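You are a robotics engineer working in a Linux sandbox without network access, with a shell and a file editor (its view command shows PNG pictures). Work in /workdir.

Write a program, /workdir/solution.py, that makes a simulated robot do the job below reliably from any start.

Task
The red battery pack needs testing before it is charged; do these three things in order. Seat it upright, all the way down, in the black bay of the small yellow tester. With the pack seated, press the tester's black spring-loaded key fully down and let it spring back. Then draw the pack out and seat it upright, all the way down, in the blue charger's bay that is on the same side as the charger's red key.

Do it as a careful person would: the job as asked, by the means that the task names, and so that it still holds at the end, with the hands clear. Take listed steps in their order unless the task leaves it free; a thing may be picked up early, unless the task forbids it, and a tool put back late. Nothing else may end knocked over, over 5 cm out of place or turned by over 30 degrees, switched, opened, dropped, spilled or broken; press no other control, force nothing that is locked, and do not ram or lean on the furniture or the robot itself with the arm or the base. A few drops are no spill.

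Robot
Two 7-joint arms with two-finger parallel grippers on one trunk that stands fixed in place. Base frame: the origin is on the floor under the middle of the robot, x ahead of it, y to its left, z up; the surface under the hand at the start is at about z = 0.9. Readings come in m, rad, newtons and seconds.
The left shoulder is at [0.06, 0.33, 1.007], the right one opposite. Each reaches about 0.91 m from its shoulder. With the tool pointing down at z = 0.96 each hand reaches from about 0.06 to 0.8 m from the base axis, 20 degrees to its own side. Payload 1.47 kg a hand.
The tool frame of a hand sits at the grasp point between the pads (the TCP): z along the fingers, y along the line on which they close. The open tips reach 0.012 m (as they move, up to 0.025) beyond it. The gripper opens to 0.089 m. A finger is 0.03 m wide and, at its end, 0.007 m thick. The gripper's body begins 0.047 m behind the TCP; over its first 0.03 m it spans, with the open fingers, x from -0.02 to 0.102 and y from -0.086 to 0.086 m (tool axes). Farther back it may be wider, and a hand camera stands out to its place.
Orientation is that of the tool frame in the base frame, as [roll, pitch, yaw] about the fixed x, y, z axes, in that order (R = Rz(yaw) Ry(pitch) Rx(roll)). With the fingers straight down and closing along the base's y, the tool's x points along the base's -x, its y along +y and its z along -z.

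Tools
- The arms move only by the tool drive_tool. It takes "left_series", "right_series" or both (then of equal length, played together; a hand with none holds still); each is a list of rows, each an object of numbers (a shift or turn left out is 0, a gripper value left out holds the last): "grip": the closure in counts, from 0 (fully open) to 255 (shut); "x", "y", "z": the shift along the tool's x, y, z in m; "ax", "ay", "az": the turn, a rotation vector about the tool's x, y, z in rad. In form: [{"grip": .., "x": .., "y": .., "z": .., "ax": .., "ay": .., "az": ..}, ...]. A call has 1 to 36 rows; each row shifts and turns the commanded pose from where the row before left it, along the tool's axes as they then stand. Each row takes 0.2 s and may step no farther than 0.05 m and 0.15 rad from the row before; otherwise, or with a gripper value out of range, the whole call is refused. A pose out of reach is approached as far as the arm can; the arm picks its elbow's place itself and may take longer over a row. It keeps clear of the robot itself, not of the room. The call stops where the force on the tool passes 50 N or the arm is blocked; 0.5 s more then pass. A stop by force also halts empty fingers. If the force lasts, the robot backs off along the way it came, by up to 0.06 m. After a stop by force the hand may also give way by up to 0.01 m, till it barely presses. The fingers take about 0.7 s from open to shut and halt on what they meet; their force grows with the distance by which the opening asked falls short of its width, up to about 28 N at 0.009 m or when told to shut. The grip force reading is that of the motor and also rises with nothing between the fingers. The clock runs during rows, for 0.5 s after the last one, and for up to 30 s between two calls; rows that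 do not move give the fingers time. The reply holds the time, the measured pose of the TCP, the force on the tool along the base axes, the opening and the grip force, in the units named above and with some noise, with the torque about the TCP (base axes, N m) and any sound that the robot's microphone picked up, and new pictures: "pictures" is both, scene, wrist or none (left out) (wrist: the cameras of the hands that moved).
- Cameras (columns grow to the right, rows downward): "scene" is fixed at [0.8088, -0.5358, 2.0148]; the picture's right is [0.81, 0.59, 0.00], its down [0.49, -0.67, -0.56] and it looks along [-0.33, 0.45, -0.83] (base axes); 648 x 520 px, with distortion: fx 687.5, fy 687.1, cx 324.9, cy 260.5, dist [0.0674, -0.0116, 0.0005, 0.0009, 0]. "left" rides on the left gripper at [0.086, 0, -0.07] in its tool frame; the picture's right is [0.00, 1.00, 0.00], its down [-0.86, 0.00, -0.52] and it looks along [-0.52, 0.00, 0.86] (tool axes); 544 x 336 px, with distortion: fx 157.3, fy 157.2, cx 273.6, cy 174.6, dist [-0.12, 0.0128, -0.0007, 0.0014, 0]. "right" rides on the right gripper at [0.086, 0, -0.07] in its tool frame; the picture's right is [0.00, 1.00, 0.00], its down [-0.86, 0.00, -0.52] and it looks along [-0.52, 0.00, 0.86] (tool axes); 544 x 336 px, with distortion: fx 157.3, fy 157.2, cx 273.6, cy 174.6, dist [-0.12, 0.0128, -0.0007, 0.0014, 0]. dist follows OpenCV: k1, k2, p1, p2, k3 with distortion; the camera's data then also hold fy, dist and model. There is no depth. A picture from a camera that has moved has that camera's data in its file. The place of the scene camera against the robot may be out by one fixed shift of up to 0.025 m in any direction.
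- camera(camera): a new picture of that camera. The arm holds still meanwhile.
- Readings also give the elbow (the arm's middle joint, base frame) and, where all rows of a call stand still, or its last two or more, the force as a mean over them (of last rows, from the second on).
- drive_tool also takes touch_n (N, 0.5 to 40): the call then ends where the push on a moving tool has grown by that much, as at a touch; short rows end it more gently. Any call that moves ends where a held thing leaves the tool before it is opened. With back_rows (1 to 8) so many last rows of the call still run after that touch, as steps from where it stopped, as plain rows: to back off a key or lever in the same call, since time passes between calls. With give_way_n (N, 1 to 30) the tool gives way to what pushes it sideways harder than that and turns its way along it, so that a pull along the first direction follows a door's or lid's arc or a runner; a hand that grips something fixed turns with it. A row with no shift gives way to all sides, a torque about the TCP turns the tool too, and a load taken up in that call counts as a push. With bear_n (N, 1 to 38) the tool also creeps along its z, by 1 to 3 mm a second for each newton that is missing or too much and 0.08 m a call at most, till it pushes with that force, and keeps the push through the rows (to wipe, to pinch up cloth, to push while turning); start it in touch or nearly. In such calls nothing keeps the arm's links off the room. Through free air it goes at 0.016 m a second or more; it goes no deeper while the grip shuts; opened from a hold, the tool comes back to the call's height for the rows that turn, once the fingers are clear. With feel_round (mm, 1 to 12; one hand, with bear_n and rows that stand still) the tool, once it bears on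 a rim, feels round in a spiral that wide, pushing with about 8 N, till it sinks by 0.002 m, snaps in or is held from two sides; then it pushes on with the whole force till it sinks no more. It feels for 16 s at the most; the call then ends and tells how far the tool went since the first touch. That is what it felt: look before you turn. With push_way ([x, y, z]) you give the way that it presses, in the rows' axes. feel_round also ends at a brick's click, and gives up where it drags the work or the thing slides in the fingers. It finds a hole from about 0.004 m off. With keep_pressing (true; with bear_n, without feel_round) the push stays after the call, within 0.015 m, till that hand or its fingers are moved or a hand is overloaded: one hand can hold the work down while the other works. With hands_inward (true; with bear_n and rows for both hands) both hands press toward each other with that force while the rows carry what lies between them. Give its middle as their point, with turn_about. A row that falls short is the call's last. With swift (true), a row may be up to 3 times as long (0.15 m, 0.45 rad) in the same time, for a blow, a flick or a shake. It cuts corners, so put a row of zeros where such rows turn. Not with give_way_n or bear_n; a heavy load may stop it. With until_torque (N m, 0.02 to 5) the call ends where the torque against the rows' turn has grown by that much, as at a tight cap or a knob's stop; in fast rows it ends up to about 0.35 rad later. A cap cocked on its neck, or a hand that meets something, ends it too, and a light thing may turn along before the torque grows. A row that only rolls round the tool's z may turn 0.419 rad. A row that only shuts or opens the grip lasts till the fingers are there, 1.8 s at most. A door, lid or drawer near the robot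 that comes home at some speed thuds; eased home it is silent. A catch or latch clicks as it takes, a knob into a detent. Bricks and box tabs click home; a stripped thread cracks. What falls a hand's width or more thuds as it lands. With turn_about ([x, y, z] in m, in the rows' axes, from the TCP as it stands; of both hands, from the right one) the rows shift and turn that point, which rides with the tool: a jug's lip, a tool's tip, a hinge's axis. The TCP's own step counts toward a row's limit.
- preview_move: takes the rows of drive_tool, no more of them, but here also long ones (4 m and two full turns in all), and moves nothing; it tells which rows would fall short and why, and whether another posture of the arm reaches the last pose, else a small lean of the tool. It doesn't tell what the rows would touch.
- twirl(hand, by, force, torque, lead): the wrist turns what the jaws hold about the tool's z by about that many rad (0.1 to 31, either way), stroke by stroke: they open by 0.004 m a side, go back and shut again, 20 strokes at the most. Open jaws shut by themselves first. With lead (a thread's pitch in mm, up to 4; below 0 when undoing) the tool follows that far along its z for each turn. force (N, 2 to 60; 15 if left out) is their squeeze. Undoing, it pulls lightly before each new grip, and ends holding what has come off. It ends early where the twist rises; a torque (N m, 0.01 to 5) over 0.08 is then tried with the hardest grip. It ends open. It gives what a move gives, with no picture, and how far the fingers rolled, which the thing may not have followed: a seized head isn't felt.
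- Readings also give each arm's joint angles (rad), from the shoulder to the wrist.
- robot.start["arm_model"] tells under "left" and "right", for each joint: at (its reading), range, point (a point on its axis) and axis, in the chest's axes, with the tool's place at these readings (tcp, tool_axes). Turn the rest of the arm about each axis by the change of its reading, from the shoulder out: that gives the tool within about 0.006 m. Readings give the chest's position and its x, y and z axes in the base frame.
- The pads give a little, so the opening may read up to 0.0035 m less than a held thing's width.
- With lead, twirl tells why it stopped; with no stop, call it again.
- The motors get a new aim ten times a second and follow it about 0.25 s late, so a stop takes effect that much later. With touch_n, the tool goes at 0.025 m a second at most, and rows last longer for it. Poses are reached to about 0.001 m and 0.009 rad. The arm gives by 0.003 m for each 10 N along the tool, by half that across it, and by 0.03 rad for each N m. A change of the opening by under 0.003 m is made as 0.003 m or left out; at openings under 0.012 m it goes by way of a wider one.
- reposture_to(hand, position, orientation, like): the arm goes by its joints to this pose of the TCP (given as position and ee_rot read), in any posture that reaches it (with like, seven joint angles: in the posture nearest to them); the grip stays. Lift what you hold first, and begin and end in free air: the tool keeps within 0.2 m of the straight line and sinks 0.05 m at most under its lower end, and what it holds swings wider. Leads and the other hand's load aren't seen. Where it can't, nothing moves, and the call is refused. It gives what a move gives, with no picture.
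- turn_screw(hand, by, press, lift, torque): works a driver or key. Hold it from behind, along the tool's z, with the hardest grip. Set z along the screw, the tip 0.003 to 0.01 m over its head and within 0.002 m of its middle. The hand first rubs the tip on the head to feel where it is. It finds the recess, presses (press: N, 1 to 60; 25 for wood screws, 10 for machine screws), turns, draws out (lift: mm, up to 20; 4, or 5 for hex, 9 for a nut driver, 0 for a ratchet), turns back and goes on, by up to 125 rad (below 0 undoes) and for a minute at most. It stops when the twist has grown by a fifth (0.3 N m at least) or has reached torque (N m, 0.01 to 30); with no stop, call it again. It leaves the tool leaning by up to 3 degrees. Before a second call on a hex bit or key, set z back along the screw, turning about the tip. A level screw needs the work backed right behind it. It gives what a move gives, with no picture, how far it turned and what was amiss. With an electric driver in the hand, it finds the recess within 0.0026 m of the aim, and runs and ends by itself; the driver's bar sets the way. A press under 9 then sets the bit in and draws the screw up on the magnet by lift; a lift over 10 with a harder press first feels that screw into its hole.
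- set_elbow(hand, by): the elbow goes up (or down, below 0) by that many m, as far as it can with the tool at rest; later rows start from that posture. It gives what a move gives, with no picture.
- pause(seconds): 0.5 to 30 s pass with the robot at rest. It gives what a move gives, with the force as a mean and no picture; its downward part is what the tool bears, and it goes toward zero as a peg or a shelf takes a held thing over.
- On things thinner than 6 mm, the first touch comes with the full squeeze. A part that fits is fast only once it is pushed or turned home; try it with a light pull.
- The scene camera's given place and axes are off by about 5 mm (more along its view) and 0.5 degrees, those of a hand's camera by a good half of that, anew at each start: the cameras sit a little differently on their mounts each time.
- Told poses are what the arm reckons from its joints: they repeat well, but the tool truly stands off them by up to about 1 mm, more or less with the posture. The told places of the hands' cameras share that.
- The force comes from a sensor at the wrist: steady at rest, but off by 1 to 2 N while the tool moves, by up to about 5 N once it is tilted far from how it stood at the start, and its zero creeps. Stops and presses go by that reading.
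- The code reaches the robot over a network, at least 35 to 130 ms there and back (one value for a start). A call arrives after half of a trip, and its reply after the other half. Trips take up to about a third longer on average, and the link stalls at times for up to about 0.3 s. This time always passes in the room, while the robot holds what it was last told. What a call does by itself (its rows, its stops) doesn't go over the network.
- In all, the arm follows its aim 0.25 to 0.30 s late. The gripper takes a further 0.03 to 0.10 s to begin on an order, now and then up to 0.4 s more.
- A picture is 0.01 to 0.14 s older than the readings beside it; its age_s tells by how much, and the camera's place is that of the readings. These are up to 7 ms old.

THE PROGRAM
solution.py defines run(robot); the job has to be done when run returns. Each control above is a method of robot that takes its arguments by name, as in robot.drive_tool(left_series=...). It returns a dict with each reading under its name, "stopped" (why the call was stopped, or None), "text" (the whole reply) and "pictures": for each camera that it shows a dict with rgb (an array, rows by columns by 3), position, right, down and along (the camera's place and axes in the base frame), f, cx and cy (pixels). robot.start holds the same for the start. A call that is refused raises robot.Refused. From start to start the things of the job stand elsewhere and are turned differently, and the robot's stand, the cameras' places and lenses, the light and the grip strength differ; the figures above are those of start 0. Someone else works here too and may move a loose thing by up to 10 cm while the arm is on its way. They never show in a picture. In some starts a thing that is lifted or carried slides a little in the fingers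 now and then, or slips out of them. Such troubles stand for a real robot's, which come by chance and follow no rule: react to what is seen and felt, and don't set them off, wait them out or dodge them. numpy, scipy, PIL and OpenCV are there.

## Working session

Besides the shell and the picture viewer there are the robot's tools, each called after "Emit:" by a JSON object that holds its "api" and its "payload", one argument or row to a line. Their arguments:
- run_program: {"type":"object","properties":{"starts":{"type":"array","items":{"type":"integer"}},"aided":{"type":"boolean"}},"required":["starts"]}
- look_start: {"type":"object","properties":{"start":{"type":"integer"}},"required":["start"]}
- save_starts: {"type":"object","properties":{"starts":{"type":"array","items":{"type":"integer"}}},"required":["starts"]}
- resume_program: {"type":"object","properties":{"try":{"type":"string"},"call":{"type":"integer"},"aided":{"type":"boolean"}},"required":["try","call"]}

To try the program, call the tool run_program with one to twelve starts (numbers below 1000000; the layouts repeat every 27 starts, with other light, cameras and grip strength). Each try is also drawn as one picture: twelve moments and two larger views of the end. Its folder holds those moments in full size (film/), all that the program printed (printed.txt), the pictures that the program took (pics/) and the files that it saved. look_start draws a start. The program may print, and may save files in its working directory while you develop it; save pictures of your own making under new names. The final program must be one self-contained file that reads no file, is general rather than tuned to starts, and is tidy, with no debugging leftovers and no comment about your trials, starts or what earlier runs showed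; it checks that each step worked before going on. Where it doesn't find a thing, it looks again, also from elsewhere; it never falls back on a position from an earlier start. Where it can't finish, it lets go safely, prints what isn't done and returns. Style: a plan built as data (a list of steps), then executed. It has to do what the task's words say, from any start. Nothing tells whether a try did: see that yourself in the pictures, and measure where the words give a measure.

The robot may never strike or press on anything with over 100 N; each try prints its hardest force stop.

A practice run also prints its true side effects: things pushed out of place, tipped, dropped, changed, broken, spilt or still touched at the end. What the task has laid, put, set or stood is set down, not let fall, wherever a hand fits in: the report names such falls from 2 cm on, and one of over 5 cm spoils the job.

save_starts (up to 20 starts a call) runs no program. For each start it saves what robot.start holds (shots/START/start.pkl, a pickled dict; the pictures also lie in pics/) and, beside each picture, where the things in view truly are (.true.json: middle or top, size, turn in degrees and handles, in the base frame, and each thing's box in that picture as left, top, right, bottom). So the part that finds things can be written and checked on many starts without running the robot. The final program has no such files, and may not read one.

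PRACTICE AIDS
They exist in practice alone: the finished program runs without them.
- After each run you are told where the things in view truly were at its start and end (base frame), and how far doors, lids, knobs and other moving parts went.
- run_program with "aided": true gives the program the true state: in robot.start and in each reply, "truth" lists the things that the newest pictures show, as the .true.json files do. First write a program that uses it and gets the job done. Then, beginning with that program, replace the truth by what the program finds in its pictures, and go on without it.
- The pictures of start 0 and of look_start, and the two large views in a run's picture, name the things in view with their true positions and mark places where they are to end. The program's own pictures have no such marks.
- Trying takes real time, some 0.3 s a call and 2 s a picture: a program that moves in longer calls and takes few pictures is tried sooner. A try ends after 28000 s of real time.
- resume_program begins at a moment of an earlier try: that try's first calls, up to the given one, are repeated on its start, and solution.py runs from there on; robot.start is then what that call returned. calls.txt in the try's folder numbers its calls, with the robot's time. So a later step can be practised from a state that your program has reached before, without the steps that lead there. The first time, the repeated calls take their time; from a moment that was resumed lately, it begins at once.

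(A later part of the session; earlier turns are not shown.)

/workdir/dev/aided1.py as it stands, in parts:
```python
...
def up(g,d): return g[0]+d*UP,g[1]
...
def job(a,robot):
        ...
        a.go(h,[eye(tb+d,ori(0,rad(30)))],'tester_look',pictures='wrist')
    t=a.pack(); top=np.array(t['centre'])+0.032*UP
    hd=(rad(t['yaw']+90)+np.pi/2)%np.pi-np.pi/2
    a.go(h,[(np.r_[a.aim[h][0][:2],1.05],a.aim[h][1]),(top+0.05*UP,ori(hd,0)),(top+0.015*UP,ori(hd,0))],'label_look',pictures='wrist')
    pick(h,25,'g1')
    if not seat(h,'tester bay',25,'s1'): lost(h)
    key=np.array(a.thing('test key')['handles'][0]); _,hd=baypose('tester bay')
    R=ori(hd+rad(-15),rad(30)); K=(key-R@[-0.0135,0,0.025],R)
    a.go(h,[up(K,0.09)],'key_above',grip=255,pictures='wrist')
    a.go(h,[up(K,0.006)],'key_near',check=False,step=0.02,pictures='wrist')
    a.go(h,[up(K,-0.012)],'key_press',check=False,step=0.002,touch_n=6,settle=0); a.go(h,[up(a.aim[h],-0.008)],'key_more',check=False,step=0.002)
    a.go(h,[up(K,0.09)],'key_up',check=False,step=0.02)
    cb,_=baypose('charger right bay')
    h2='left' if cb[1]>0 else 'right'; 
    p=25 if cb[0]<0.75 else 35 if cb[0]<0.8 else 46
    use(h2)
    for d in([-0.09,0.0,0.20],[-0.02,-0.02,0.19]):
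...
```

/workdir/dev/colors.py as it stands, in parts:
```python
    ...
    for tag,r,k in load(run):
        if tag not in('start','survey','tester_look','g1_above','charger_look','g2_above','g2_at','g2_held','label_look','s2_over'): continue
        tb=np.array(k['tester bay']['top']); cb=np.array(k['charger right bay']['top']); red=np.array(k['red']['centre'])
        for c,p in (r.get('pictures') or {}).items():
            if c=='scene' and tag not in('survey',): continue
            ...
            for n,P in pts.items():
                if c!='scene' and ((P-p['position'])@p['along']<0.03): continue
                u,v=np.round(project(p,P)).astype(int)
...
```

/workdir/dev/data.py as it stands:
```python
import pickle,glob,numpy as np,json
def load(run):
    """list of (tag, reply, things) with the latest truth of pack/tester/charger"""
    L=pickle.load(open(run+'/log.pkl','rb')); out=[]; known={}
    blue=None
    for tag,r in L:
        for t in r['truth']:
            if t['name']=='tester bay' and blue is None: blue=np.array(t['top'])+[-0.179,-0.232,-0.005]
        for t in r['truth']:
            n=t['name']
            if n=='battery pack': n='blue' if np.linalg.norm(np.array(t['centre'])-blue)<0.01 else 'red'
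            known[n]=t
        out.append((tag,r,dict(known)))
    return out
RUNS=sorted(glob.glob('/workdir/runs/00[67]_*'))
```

View /workdir/dev/t.png

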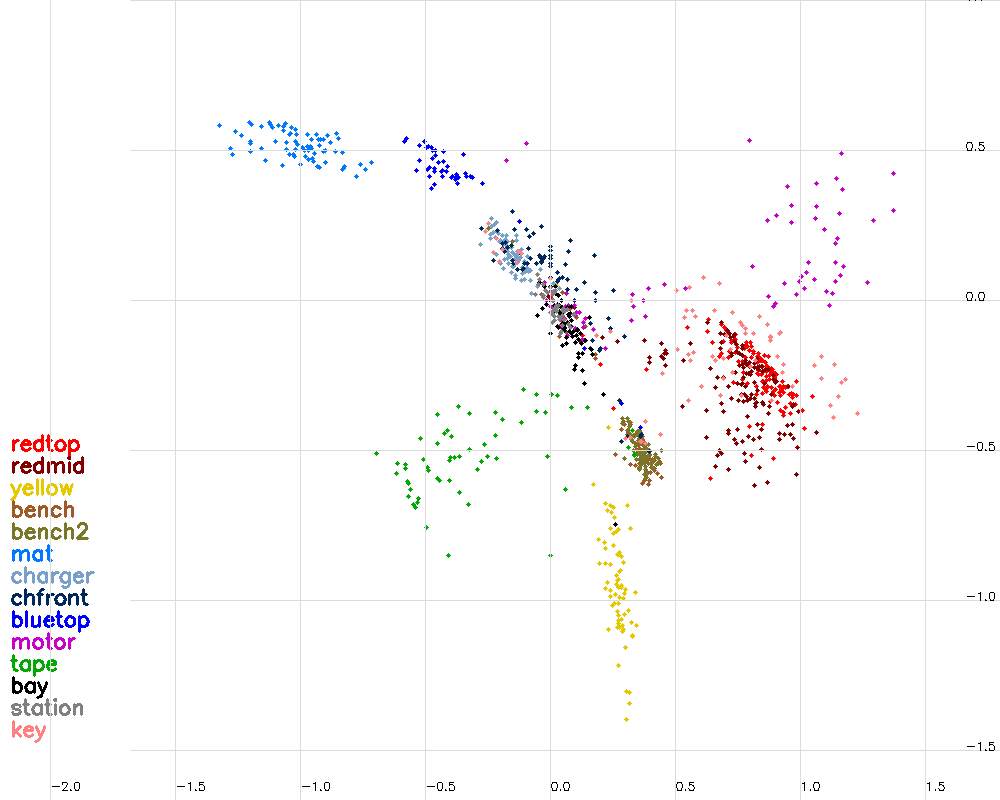

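```bash
mkdir -p /workdir/src && cd /workdir/src && cat > 10_geometry.py <<'E'
# ---------------------------------------------------------------- geometry

MM = 0.001
DEG = np.pi / 180
UP = np.array([0.0, 0.0, 1.0])


def unit(vector):
    return vector / np.maximum(np.linalg.norm(vector, axis=-1, keepdims=True), 1e-12)


def turn(rotvec):
    return Rotation.from_rotvec(np.array(rotvec, float)).as_matrix()


def frame(position=(0, 0, 0), axes=None):
    """A pose as a 4 x 4 matrix."""
    pose = np.eye(4)
    pose[:3, 3] = position
    if axes is not None:
        pose[:3, :3] = axes
    return pose


def inverse(pose):
    return frame(-pose[:3, :3].T @ pose[:3, 3], pose[:3, :3].T)


def apply(pose, points):
    return np.asarray(points) @ pose[:3, :3].T + pose[:3, 3]


def shifted(pose, shift):
    return frame(pose[:3, 3] + shift, pose[:3, :3])


def raised(pose, height):
    return shifted(pose, height * UP)


def nudged(pose, step):
    """The pose after a shift and a turn (six numbers) in its own axes."""
    return pose @ frame(step[:3], turn(step[3:]))


def step_between(first, second):
    change = inverse(first) @ second
    return np.r_[change[:3, 3], Rotation.from_matrix(change[:3, :3]).as_rotvec()]


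def distance(first, second):
    return float(np.linalg.norm(first[:3, 3] - second[:3, 3]))


def angle(first, second):
    return float(np.linalg.norm(step_between(first, second)[3:]))


def standing(position, heading):
    return frame(position, turn(heading * UP))


def heading_of(pose):
    return float(np.arctan2(-pose[0, 1], pose[1, 1]))


def lean_of(pose):
    return float(np.arccos(np.clip(pose[2, 2], -1, 1)))


def tool_axes(heading, tilt):
    """Fingers tilted from straight down toward the heading, with the camera on the upper side."""
    return turn(heading * UP) @ turn([0, -tilt, 0]) @ np.diag([1.0, -1.0, -1.0])


class Block:
    """A box with rounded upright edges and bevelled ends; its measures are given in mm."""

    def __init__(self, centre, size, colour=None, corner=0.0, bevel=0.0):
        self.centre = np.array(centre, float) * MM
        self.half = np.array(size, float) * MM / 2
        self.colour = colour
        corner, bevel = corner * MM, bevel * MM
        arc = np.linspace(0, np.pi / 2, 5 if corner else 1)
        octant = [(self.half[0] - corner + (corner - bevel * (1 - np.cos(b))) * np.cos(a),
                   self.half[1] - corner + (corner - bevel * (1 - np.cos(b))) * np.sin(a),
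                   self.half[2] - bevel * (1 - np.sin(b)))
                  for a in arc for b in np.linspace(0, np.pi / 2, 3 if bevel else 1)]
        signs = np.array(list(itertools.product((-1, 1), repeat=3)))
        self.vertices = self.centre + (signs[:, None] * np.array(octant)).reshape(-1, 3)

    def gap(self, points):
        """How far the points lie outside (below zero: inside)."""
        over = np.abs(points - self.centre) - self.half
        return np.linalg.norm(np.maximum(over, 0), axis=-1) + np.minimum(over.max(axis=-1), 0)

    def hides(self, eye, points, margin):
        """Whether the block, grown by the margin, stands between the eye and each point."""
        way = points - eye
        way = np.where(np.abs(way) < 1e-9, 1e-9, way)
        low = (self.centre - self.half - margin - eye) / way
        high = (self.centre + self.half + margin - eye) / way
        enter, leave = np.minimum(low, high).max(axis=-1), np.maximum(low, high).min(axis=-1)
        return (enter < leave) & (enter < 1) & (leave > 0)

    def surface(self, spacing):
        ticks = [np.linspace(-h, h, int(np.ceil(2 * h / spacing)) + 1) for h in self.half]
        grid = np.stack(np.meshgrid(*ticks), axis=-1).reshape(-1, 3)
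        return self.centre + grid[np.isclose(np.abs(grid), self.half).any(axis=1)]
E
cat > 20_things.py <<'E'
# ---------------------------------------------------------------- the things and the hand
# A thing is a list of blocks. The devices have their origin on the bench under their middle, x from
# their front to their back and z up. The pack has its origin at its middle, its plus pole toward +y.

BENCH_Z = 0.9
PACK = [Block((0, 0, 0), (20, 34, 64), "red", 1.5, 1.5)]
PACK_HALF = PACK[0].half
BAY_DEPTH = 21 * MM


def bay_block(x, y, foot):
    return Block((x, y, foot + 12.5), (29, 43, 25), "dark", 4.0, 1.0)


TESTER = [Block((0, 0, 16.5), (70, 76, 33), "yellow"),
          bay_block(14, 12, 33),
          Block((-18, -22, 35), (11, 11, 4), "dark", 5.5, 1.0)]
CHARGER = [Block((0, 0, 21.5), (80, 108, 43), "blue"),
           bay_block(8, -26, 43),
           bay_block(8, 26, 43)]

CAMERA_IN_TOOL = np.array([86, 0, -70]) * MM


def hand_blocks(opening):
    """The hand in its tool frame, with the fingers this far apart."""
    half = opening / MM / 2
    back = 13 * max(0.0, (half - 12) / 32.5) ** 2
    knuckle = 52 + 0.77 * half
    blocks = [Block((0, 0, -63), (50, 104, 34)), Block((0, 0, -170), (78, 104, 180)),
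              Block((-44, 0, -100), (26, 36, 42)), Block((91, 0, -82), (34, 30, 34))]
    for side in (-1, 1):
        blocks += [Block((0, side * (half + 3.3), 5 - back), (31, 6.6, 40)),
                   Block((0, side * (half + 9.8), -1 - back), (17, 6.6, 36)),
                   Block((0, side * (half * 0.85 + 13), -32 - back / 2), (27, 24, 34 - back)),
                   Block((0, side * (half + 20 + knuckle) / 2, -50 - back), (13, knuckle - half - 20, 42 + back))]
    return blocks
E
cat > 30_pictures.py <<'E'
# ---------------------------------------------------------------- pictures

BENCH_HUE = np.array([0.37, -0.50])


def ramp(value, zero, one):
    return np.clip((value - zero) / (one - zero), 0, 1)


def colour_maps(rgb):
    """How much each pixel looks like each colour, with the bench's brown as the reference."""
    soft = cv2.GaussianBlur(rgb, (0, 0), 0.6) + 8
    hue = np.log(soft[..., [0, 2]] / soft[..., 1:2])
    cast, level = np.zeros(2), 100.0
    for reach in (0.2, 0.08):
        brown = (np.linalg.norm(hue - BENCH_HUE - cast, axis=-1) < reach) & (soft[..., 1] > 45)
        if brown.mean() > 0.03:
            cast, level = np.median(hue[brown], axis=0) - BENCH_HUE, np.median(soft[brown][:, 1])
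    red, blue = np.moveaxis(hue - cast, -1, 0)
    light = soft.max(axis=-1) / level
    maps = {
        "red": ramp(red, 0.45, 0.65) * ramp(red + blue, 0.0, 0.25) * ramp(red + blue, 1.1, 0.8),
        "yellow": ramp(red + blue, -0.2, -0.4) * ramp(red, 0.0, 0.12),
        "blue": ramp(blue - red, 0.0, 0.16) * ramp(red, -0.55, -0.35),
        "dark": ramp(light, 1.1, 0.7) * ramp(np.abs(blue + 0.07), 0.4, 0.25) * ramp(np.abs(red - 0.06), 0.4, 0.25),
        "bench": ramp(np.abs(red + blue + 0.13), 0.2, 0.1) * ramp(blue - red, -0.55, -0.7) * ramp(light, 0.4, 0.6),
        "mat": ramp(red, -0.55, -0.7),
    }
    return {name: image.astype(np.float32) for name, image in maps.items()}


def sample(image, pixels):
    """The image's values at these (column, row) places; zero outside it."""
    flat = np.nan_to_num(pixels.reshape(-1, 2), nan=-9.0).clip(-9, 9999).astype(np.float32)
    values = [cv2.remap(image, part[None, :, 0], part[None, :, 1], cv2.INTER_LINEAR)[0]
              for part in np.array_split(flat, len(flat) // 30000 + 1)]
    return np.concatenate(values).reshape(pixels.shape[:-1] + image.shape[2:])


class Camera:
    """Holds what is known of how a camera sits off its told place."""

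    def __init__(self, name):
        self.name = name
        self.error = np.zeros(6)


class View:
    """One picture, with the place of its camera and of the hands at that moment."""

    def __init__(self, camera, picture, hands):
        self.camera = camera
        self.rgb = np.asarray(picture["rgb"], np.float32)
        self.maps = colour_maps(self.rgb)
        axes = np.column_stack([picture["right"], picture["down"], picture["along"]])
        self.told = frame(picture["position"], Rotation.from_matrix(axes).as_matrix())
        self.focal = np.array([picture["f"], picture.get("fy", picture["f"])])
        self.middle = np.array([picture["cx"], picture["cy"]])
        self.lens = np.array(picture.get("dist", np.zeros(5)), float)
        self.hands = hands

    @property
    def pose(self):
        return nudged(self.told, self.camera.error)

    def pixels(self, local):
        """Where points given in the camera's axes show; NaN far outside the lens's field."""
        depth = np.maximum(local[..., 2], 1e-4)
        x, y = local[..., 0] / depth, local[..., 1] / depth
        r2 = x * x + y * y
        k1, k2, p1, p2, k3 = self.lens
        scale = np.where(r2 < 5, 1 + r2 * (k1 + r2 * (k2 + r2 * k3)), np.nan)
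        bent = np.stack([x * scale + 2 * p1 * x * y + p2 * (r2 + 2 * x * x),
                         y * scale + p1 * (r2 + 2 * y * y) + 2 * p2 * x * y], axis=-1)
        return bent * self.focal + self.middle

    def project(self, points):
        return self.pixels(apply(inverse(self.pose), points))

    def shows(self, points, others=(), border=4):
        """Whether each point is in the picture and hidden neither by a hand nor by the other blocks."""
        pixels = np.nan_to_num(self.project(points), nan=-9.0)
        seen = ((pixels > border) & (pixels < np.array(self.rgb.shape[1::-1]) - 1 - border)).all(axis=-1)
        eye = self.pose[:3, 3]
        for pose, blocks, margin in [(*hand, 2 * MM) for hand in self.hands] + [(*thing, 1 * MM) for thing in others]:
            back = inverse(pose)
            local_eye, local = apply(back, eye), apply(back, points)
            for block in blocks:
                if block.gap(local_eye) > 12 * MM:
                    seen &= ~block.hides(local_eye, local, margin)
        return seen

    def outline(self, block, pose, spacing=2.0):
        """Points round a block's silhouette: in the thing's frame, as pixels, and their outward normals."""
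        to_camera = inverse(self.pose) @ pose
        local = apply(to_camera, block.vertices)
        if local[:, 2].min() < 0.02:
            return np.zeros((0, 3)), np.zeros((0, 2)), np.zeros((0, 2))
        flat = local[:, :2] / local[:, 2:] * self.focal
        ring = cv2.convexHull(flat.astype(np.float32), returnPoints=False)[:, 0]
        ring = np.r_[ring, ring[0]]
        run = np.r_[0, np.cumsum(np.linalg.norm(np.diff(flat[ring], axis=0), axis=1))]
        at = np.linspace(0, run[-1], int(np.clip(run[-1] / spacing, 12, 160)), endpoint=False)
        points, ahead = (np.column_stack([np.interp(s, run, column) for column in block.vertices[ring].T])
                         for s in (at, at + 0.05))
        pixels = self.pixels(apply(to_camera, points))
        along = unit(self.pixels(apply(to_camera, ahead)) - pixels)
        return points, pixels, np.column_stack([along[:, 1], -along[:, 0]])

    def edges(self, thing, pose, reach, others=()):
        """The thing's silhouette edges, each looked for within `reach` pixels of where the pose puts it."""
        found = []
        expected = 0
        for block in thing:
            points, pixels, normals = self.outline(block, pose)
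            rest = [(pose, [b for b in thing[1:] if b is not block]), *others]
            keep = self.shows(apply(pose, points), rest, reach + 4) if len(points) else []
            if not np.any(keep):
                continue
            expected += keep.sum()
            points, pixels, normals = points[keep], pixels[keep], normals[keep]
            offsets, sharp = self.crossings(block.colour, pixels, normals, reach)
            found.append(np.column_stack([points, pixels + offsets[:, None] * normals, normals])[sharp])
        return Edges(self, np.vstack(found) if found else np.zeros((0, 7)), expected)

    def crossings(self, colour, pixels, normals, reach):
        """How far along each normal the colour ends, to a fraction of a pixel, and whether it clearly does."""
        def profile(image, offsets):
            return sample(image, pixels[:, None] + offsets[..., None] * normals[:, None])

        ticks = np.arange(-reach - 2.5, reach + 2.6, 0.5)
        share = profile(self.maps[colour], ticks[None])
        drop = cv2.filter2D(share, -1, np.array([[1, 1, 1, 1, 1, 0, -1, -1, -1, -1, -1]]) / 5.0)[:, 5:-5]
        best = (drop * (1 - 0.3 * np.abs(ticks[5:-5]) / reach)).argmax(axis=1)
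        offsets, sharp = ticks[5:-5][best], drop[np.arange(len(best)), best] > 0.35
        window = np.arange(-2.25, 2.3, 0.5)
        for _ in range(2):
            colours = profile(self.rgb, offsets[:, None] + window)
            outer = colours[:, -2:].mean(axis=1)
            contrast = colours[:, :2].mean(axis=1) - outer
            strength = (contrast ** 2).sum(axis=1) + 1e-6
            inside = ((colours - outer[:, None]) * contrast[:, None]).sum(axis=2) / strength[:, None]
            offsets = offsets + np.clip(inside.clip(-0.2, 1.2).sum(axis=1) * 0.5 - 2.5, -1, 1)
        return offsets, sharp & (strength > 20 ** 2)


class Edges:
    """Silhouette points of one thing as found in one view."""

    def __init__(self, view, table, expected):
        self.view, self.expected = view, expected
        self.points, self.pixels, self.normals = table[:, :3], table[:, 3:5], table[:, 5:]

    def misses(self, pose, camera_error=None):
        """By how many pixels the thing in this pose overlaps each found edge."""
        camera = self.view.pose if camera_error is None else nudged(self.view.told, camera_error)
        pixels = self.view.pixels(apply(inverse(camera) @ pose, self.points))
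        return np.nan_to_num(((pixels - self.pixels) * self.normals).sum(axis=1), nan=20.0)
E
cat > 00_head.py <<'E'
"""Test the red battery pack in the yellow tester, then seat it in the blue charger."""

import itertools

import cv2
import numpy as np
from scipy.spatial.transform import Rotation
E
cd ../dev && cat > lib.py <<'E'
import glob,sys
for _f in sorted(glob.glob('/workdir/src/*.py')): exec(compile(open(_f).read(),_f,'exec'))
from data import *
def tool(r,h): return frame(r[h+'_position'],Rotation.from_euler('xyz',r[h+'_ee_rot']).as_matrix())
def mkview(cams,r,c):
    return View(cams[c],r['pictures'][c],[(tool(r,h),hand_blocks(r[h+'_gripper_width'])) for h in('left','right')])
def mkcams(): return {c:Camera(c) for c in('left','right','scene')}
def true_poses(k):
    def dev(t,off):
        hd=(t['yaw']+90)*DEG; p=np.array(t['top'])-turn(hd*UP)@off; p[2]=0.9; return standing(p,hd)
    t=k['red']
    return dev(k['tester bay'],[.014,.012,0]),dev(k['charger right bay'],[.008,-.026,0]),standing(t['centre'],(t['yaw']+90)*DEG)
def draw(v,items,box=None,scale=4,E=()):
    im=cv2.resize(v.rgb[:,:,::-1].astype(np.uint8),None,fx=scale,fy=scale,interpolation=cv2.INTER_CUBIC); allp=[]
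    for thing,pose in items:
        for b in thing:
            pts,px,n=v.outline(b,pose,1.5)
            for q in px:
                if np.isfinite(q).all(): cv2.circle(im,tuple(((q+.5)*scale).astype(int)),1,(255,255,255),-1); allp.append(q)
    for e in E:
        for q in e.pixels: cv2.circle(im,tuple(((q+.5)*scale).astype(int)),1,(0,255,0),-1)
    if box:
        c=np.mean(allp,0) if allp else np.array([270,170]); x,y=np.clip(c-box/2,0,np.array(v.rgb.shape[1::-1])-box).astype(int)
        im=im[y*scale:(y+box)*scale,x*scale:(x+box)*scale]
    return im
def sheet(ims,cols,path='/workdir/dev/t.png'):
    H=max(i.shape[0] for i in ims);W=max(i.shape[1] for i in ims)
    ims=[cv2.copyMakeBorder(i,0,H-i.shape[0],0,W-i.shape[1],0) for i in ims]
    while len(ims)%cols: ims.append(ims[0]*0)
    cv2.imwrite(path,np.vstack([np.hstack(ims[k:k+cols]) for k in range(0,len(ims),cols)]))
E
cat > cal1.py <<'E'
from lib import *
from scipy.optimize import least_squares
ims=[]; out={}
for run in sorted(glob.glob('/workdir/runs/007_*')):
    cams=mkcams(); V={'left':[],'right':[]}
    for tag,r,k in load(run):
        if tag in('survey','tester_look','charger_look','s1_near','s2_near','s1_up','key_above','g2_above','s2_up'):
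            for c in (r.get('pictures') or {}):
                if c!='scene': V[c].append((tag,mkview(cams,r,c),true_poses(k)))
    for c,vs in V.items():
        if len(vs)<4: continue
        for reach in (7,4,2,2):
            E=[(tag,v.edges(th,p[i],reach,[(p[2],PACK)]),p[i],i) for tag,v,p in vs for i,th in enumerate((TESTER,CHARGER))]
            f=lambda e:np.concatenate([x.misses(p,e) for _,x,p,_ in E])
            s=least_squares(f,cams[c].error,loss='cauchy',f_scale=reach/4,x_scale=[1e-3]*3+[1e-2]*3); cams[c].error=s.x
        print(run[-8:],c,np.round(s.x[:3]*1000,1),np.round(s.x[3:]/DEG,2),'med',np.median(np.abs(s.fun)).round(2),len(s.fun))
        out[run,c]=s.x
        if run.endswith('start3'):
            for tag,e,p,i in E:
                if (tag,i) in(('tester_look',0),('s1_near',0),('charger_look',1),('s2_near',1)): ims.append(draw(e.view,[((TESTER,CHARGER)[i],p)],120,4,[e]))
pickle.dump(out,open('mounts.pkl','wb')); sheet(ims,3)
E
time python3 cal1.py
```

```text
_start14 right [-1.5  0.  -4.8] [-0.06 -0.31 -0.47] med 0.4 2561
_start17 left [2.5 4.5 2.3] [ 0.15 -0.41 -0.24] med 0.3 1430
_start17 right [ 3.7 -1.3 -4.3] [ 0.06 -0.13 -0.19] med 0.5 1651
_start18 right [-3.3 -1.2 -4.5] [0.37 0.56 0.02] med 0.41 2494
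_start19 left [ 2.6  3.5 10.8] [-0.15 -0.32  0.25] med 0.28 1460
_start19 right [ 1.7 -3.1 -0.7] [-0.14  0.27  0.15] med 0.48 1776
_start20 left [-0.6  1.3 -6.7] [ 0.29 -0.49  0.12] med 0.29 1382
_start20 right [-1.6  1.6 -0.7] [ 0.17  0.38 -0.38] med 0.47 1728
_start22 left [ 4.5  4.  -2.2] [ 0.48 -1.1  -0.  ] med 0.33 1036
_start22 right [-0.9  1.   0.2] [-0.02  0.04  0.18] med 0.45 1797
_start23 left [ 3.9  1.7 -4.9] [ 0.16 -1.09  0.48] med 0.33 1023
_start23 right [-1.1  3.2 -4.9] [ 0.15  0.15 -0.28] med 0.42 1670
7_start3 left [ 3.3 -1.9 -1.2] [-0.15  0.2  -0.32] med 0.34 2776
7_start4 left [-0.1 -0.5 -1.1] [ 0.11 -0.23 -0.09] med 0.33 1042
7_start4 right [-6.4 -0.6  6.1] [-0.02  0.17 -0.15] med 0.48 1833
7_start6 left [-1.5  4.5 -1.4] [ 0.12  0.2  -0.17] med 0.39 2853
7_start7 left [0.3 1.9 1.4] [ 0.2  -0.21  0.12] med 0.37 3069
7_start9 left [ 1.7 -1.1  0.8] [ 0.02  0.35 -0.14] med 0.31 1049
7_start9 right [-2.4 -0.7  3.6] [-0.08 -0.01  0.06] med 0.49 1749
real	0m14.356s
user	0m20.137s
sys	0m0.361s
```

View /workdir/dev/t.png

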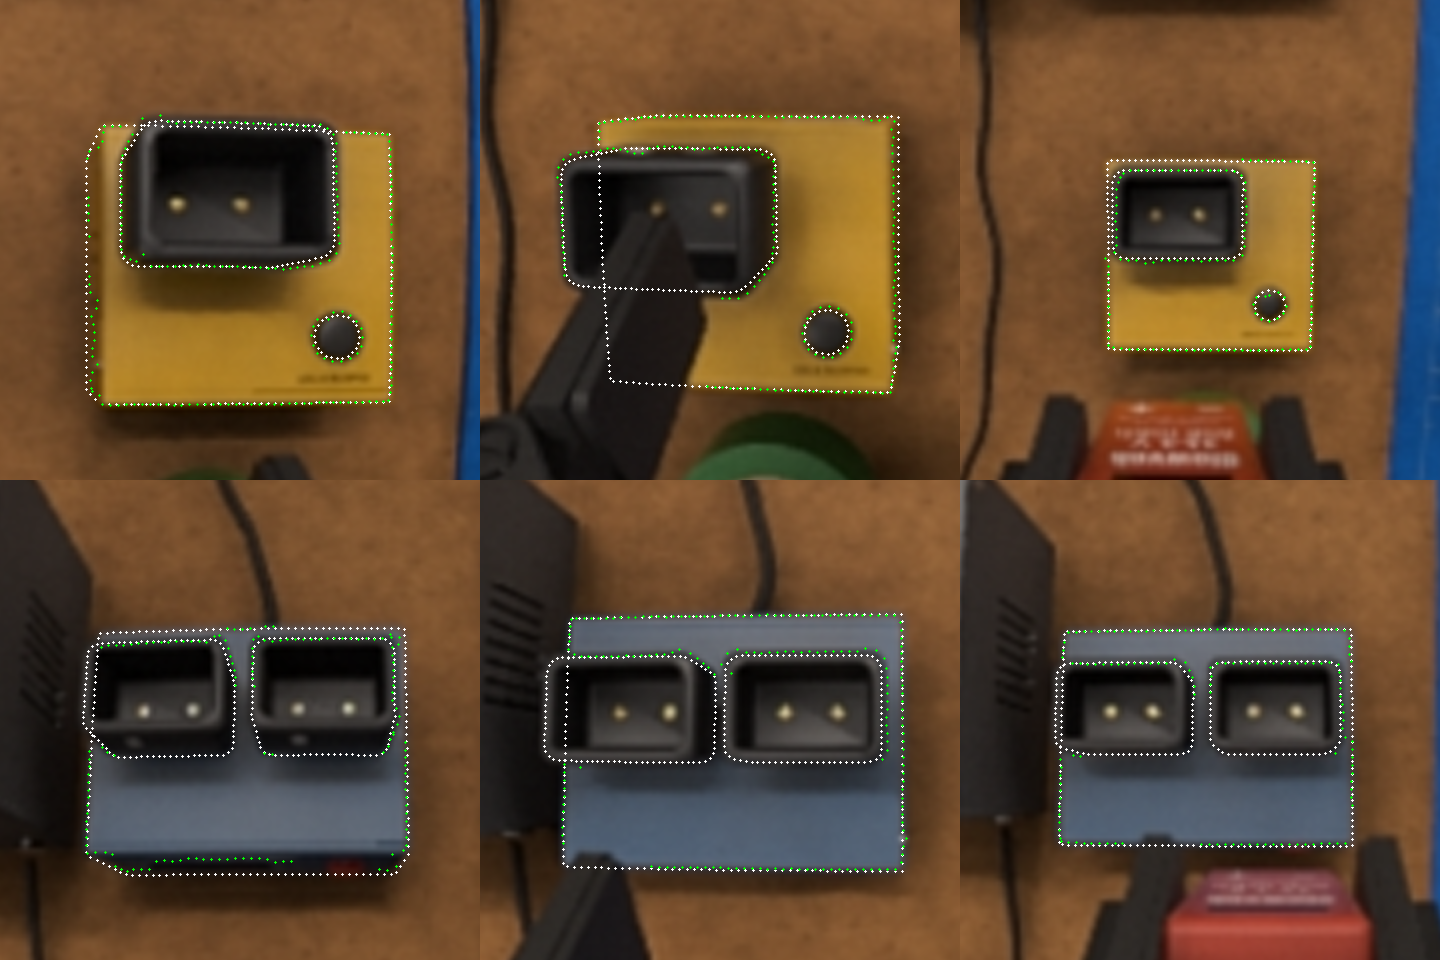

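```bash
cd /workdir && python3 - <<'E'
s=open('src/30_pictures.py').read()
s=s.replace('''        "dark": ramp(light, 1.1, 0.7) * ramp(np.abs(blue + 0.07), 0.4, 0.25) * ramp(np.abs(red - 0.06), 0.4, 0.25),''',
'''        "dark": ramp(light, 1.2, 0.8) * ramp(blue - red, 0.25, 0.05) * ramp(blue - red, -0.7, -0.45),''')
s=s.replace('''        share = profile(self.maps[colour], ticks[None])
        drop = cv2.filter2D(share, -1, np.array([[1, 1, 1, 1, 1, 0, -1, -1, -1, -1, -1]]) / 5.0)[:, 5:-5]
        best = (drop * (1 - 0.3 * np.abs(ticks[5:-5]) / reach)).argmax(axis=1)
        offsets, sharp = ticks[5:-5][best], drop[np.arange(len(best)), best] > 0.35
''','''        share, colours = (cv2.blur(profile(image, ticks[None]), (5, 1)) for image in (self.maps[colour], self.rgb))
        jump = np.linalg.norm(colours[:, 2:-8] - colours[:, 8:-2], axis=2)
        score = jump * share[:, 2:-8] * (1 - 0.7 * share[:, 8:-2])
        best = (score * (1 - 0.3 * np.abs(ticks[5:-5]) / reach)).argmax(axis=1)
        offsets, sharp = ticks[5:-5][best], score[np.arange(len(best)), best] > 12
''')
s=s.replace('''            rest = [(pose, [b for b in thing[1:] if b is not block]), *others]''','''            rest = [(pose, [b for b in thing if b is not block and b.centre[2] >= block.centre[2]]), *others]''')
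s=s.replace('''        for block in thing:
            points, pixels, normals = self.outline(block, pose)''','''        for block in (b for b in thing if b.colour):
            points, pixels, normals = self.outline(block, pose)''')
open('src/30_pictures.py','w').write(s)
s=open('src/20_things.py').read()
s=s.replace('''TESTER = [Block((0, 0, 16.5), (70, 76, 33), "yellow"),''','''TESTER = [Block((0, 0, 16.5), (70, 76, 33)),
          Block((0, 0, 33), (70, 76, 0), "yellow"),''')
s=s.replace('''CHARGER = [Block((0, 0, 21.5), (80, 108, 43), "blue"),''','''CHARGER = [Block((0, 0, 21.5), (80, 108, 43)),
           Block((0, 0, 43), (80, 108, 0), "blue"),''')
open('src/20_things.py','w').write(s)
E
cd dev && cat > cal2.py <<'E'
from lib import *
from scipy.optimize import least_squares
import scipy.sparse as sp
names='tx ty tz bx by br bz bb kd kx ky cx cy cz ttx tty cbx cby1 cby2'.split()
d0=np.array([70,76,33,29,43,4,58,1,11,-18,-22,80,108,43,14,12,8,-26,26.])
def things(d):
    tx,ty,tz,bx,by,br,bz,bb,kd,kx,ky,cx,cy,cz,ttx,tty,cbx,c1,c2=d
    bay=lambda x,y,f,t:Block((x,y,(f+t)/2),(bx,by,t-f),'dark',br,bb)
    return ([Block((0,0,tz/2),(70,76,tz)),Block((0,0,tz),(tx,ty,0),'yellow'),bay(ttx,tty,tz,bz),Block((kx,ky,tz+1.5),(kd,kd,3),'dark',kd/2,1)],
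      [Block((0,0,cz/2),(80,108,cz)),Block((0,0,cz),(cx,cy,0),'blue'),bay(cbx,c1,cz,bz+10),bay(cbx,c2,cz,bz+10)])
M=pickle.load(open('mounts.pkl','rb')); sets=[]
for run in sorted(glob.glob('/workdir/runs/007_*')):
    cams=mkcams(); V={'left':[],'right':[]}
    for tag,r,k in load(run):
        if tag in('survey','tester_look','charger_look','s1_near','s2_near','s1_up','key_above','g2_above','s2_up'):
            for c in (r.get('pictures') or {}):
                if c!='scene': V[c].append((tag,mkview(cams,r,c),true_poses(k)))
    for c,vs in V.items():
        if len(vs)>=4: cams[c].error=M[run,c]; sets.append((run,c,cams[c],vs))
d=d0.copy()
def support(v,block,pose,px,n,err):
    cam=nudged(v.told,err); P=v.pixels(apply(inverse(cam)@pose,block.vertices))
    return P
for it in range(4):
    th=things(d); rowsJ=[];rowsR=[];per={}
    dth=[things(d+0.05*np.eye(len(d))[j]) for j in range(len(d))]
    for si,(run,c,cam,vs) in enumerate(sets):
        for tag,v,p in vs:
            for i in (0,1):
                for bi in (1,2,3):
                    b=th[i][bi]; others=[(p[2],PACK),(p[i],[x for x in th[i] if x is not b and x.centre[2]>=b.centre[2]])]
                    e=v.edges([b],p[i],2.5,others)
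                    if len(e.points)<5: continue
                    r=e.misses(p[i]); J=np.zeros((len(r),len(d)+6*len(sets)))
                    dist=np.linalg.norm(e.points[:,None]-b.vertices,axis=2); near=np.argsort(dist,1)[:,:1]
                    base=e.points.copy()
                    for j in range(len(d)):
                        dv=dth[j][i][bi].vertices-b.vertices
                        if np.abs(dv).max()==0: continue
                        e.points=base+dv[near[:,0]]; J[:,j]=(e.misses(p[i])-r)/0.05
                    e.points=base
                    for j in range(6):
                        J[:,len(d)+6*si+j]=(e.misses(p[i],cam.error+1e-4*np.eye(6)[j])-r)/1e-4
                    rowsJ.append(J);rowsR.append(r); per.setdefault((i,bi),[]).append(r)
    J=np.vstack(rowsJ);r=np.concatenate(rowsR); w=1/(1+(r/0.5)**2)
    pri=np.r_[np.ones(len(d))*3,np.tile([1/.004]*3+[1/.005]*3,len(sets))**2*3]; pri[[14,15]]=1e6
    x0=np.r_[d-d0,np.concatenate([s[2].error for s in sets])]
    dx=-np.linalg.solve(J.T@(J*w[:,None])+np.diag(pri),J.T@(w*r)+pri*x0)
    d+=dx[:len(d)]
    for si,s in enumerate(sets): s[2].error=s[2].error+dx[len(d)+6*si:len(d)+6*si+6]
    print(np.median(np.abs(r)).round(3),dict(zip(names,d.round(2).tolist())))
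print({k:(np.median(np.abs(np.concatenate(v))).round(2),len(np.concatenate(v))) for k,v in per.items()})
pickle.dump({(s[0],s[1]):s[2].error for s in sets},open('mounts.pkl','wb'))
print(np.std([s[2].error for s in sets],0)/[MM,MM,MM,DEG,DEG,DEG],np.mean([s[2].error for s in sets],0)/[MM,MM,MM,DEG,DEG,DEG])
ims=[]
for run,c,cam,vs in sets[:4]:
    tag,v,p=vs[0]; hb=hand_blocks(0.0889); pose=v.hands[c=='right'][0]
    im=draw(v,[([hb[4],hb[5],hb[8],hb[9]],pose)],None,5); ims.append(im[180*5:275*5,160*5:385*5] )
sheet(ims[:2],1)
E
time python3 cal2.py
```

```text
0.384 {'tx': 70.07, 'ty': 75.8, 'tz': 33.03, 'bx': 29.53, 'by': 43.62, 'br': 3.71, 'bz': 57.86, 'bb': 2.2, 'kd': 12.31, 'kx': -18.06, 'ky': -22.01, 'cx': 79.56, 'cy': 107.6, 'cz': 42.96, 'ttx': 14.0, 'tty': 12.0, 'cbx': 7.72, 'cby1': -25.99, 'cby2': 25.84}
0.26 {'tx': 70.12, 'ty': 75.73, 'tz': 33.04, 'bx': 29.81, 'by': 43.91, 'br': 3.63, 'bz': 57.77, 'bb': 2.74, 'kd': 12.67, 'kx': -18.1, 'ky': -21.96, 'cx': 79.48, 'cy': 107.5, 'cz': 42.87, 'ttx': 14.0, 'tty': 12.0, 'cbx': 7.61, 'cby1': -26.0, 'cby2': 25.74}
0.243 {'tx': 70.15, 'ty': 75.7, 'tz': 33.06, 'bx': 29.97, 'by': 44.04, 'br': 3.63, 'bz': 57.69, 'bb': 2.99, 'kd': 12.77, 'kx': -18.13, 'ky': -21.94, 'cx': 79.46, 'cy': 107.48, 'cz': 42.84, 'ttx': 14.0, 'tty': 12.0, 'cbx': 7.58, 'cby1': -26.01, 'cby2': 25.68}
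0.241 {'tx': 70.16, 'ty': 75.69, 'tz': 33.08, 'bx': 30.09, 'by': 44.1, 'br': 3.67, 'bz': 57.65, 'bb': 3.14, 'kd': 12.81, 'kx': -18.15, 'ky': -21.93, 'cx': 79.45, 'cy': 107.47, 'cz': 42.83, 'ttx': 14.0, 'tty': 12.0, 'cbx': 7.57, 'cby1': -26.03, 'cby2': 25.63}
{(0, 1): (np.float64(0.17), 8393), (0, 2): (np.float64(0.33), 4968), (0, 3): (np.float64(0.19), 1417), (1, 1): (np.float64(0.17), 11348), (1, 2): (np.float64(0.37), 7844), (1, 3): (np.float64(0.42), 7560)}
[2.35444764 2.00941777 4.12465324 0.15996074 0.2171019  0.19993109] [-0.26249194  0.50423925 -0.17048048 -0.07746548  0.01084408 -0.02481813]
real	0m15.593s
user	0m15.047s
sys	0m1.152s
```

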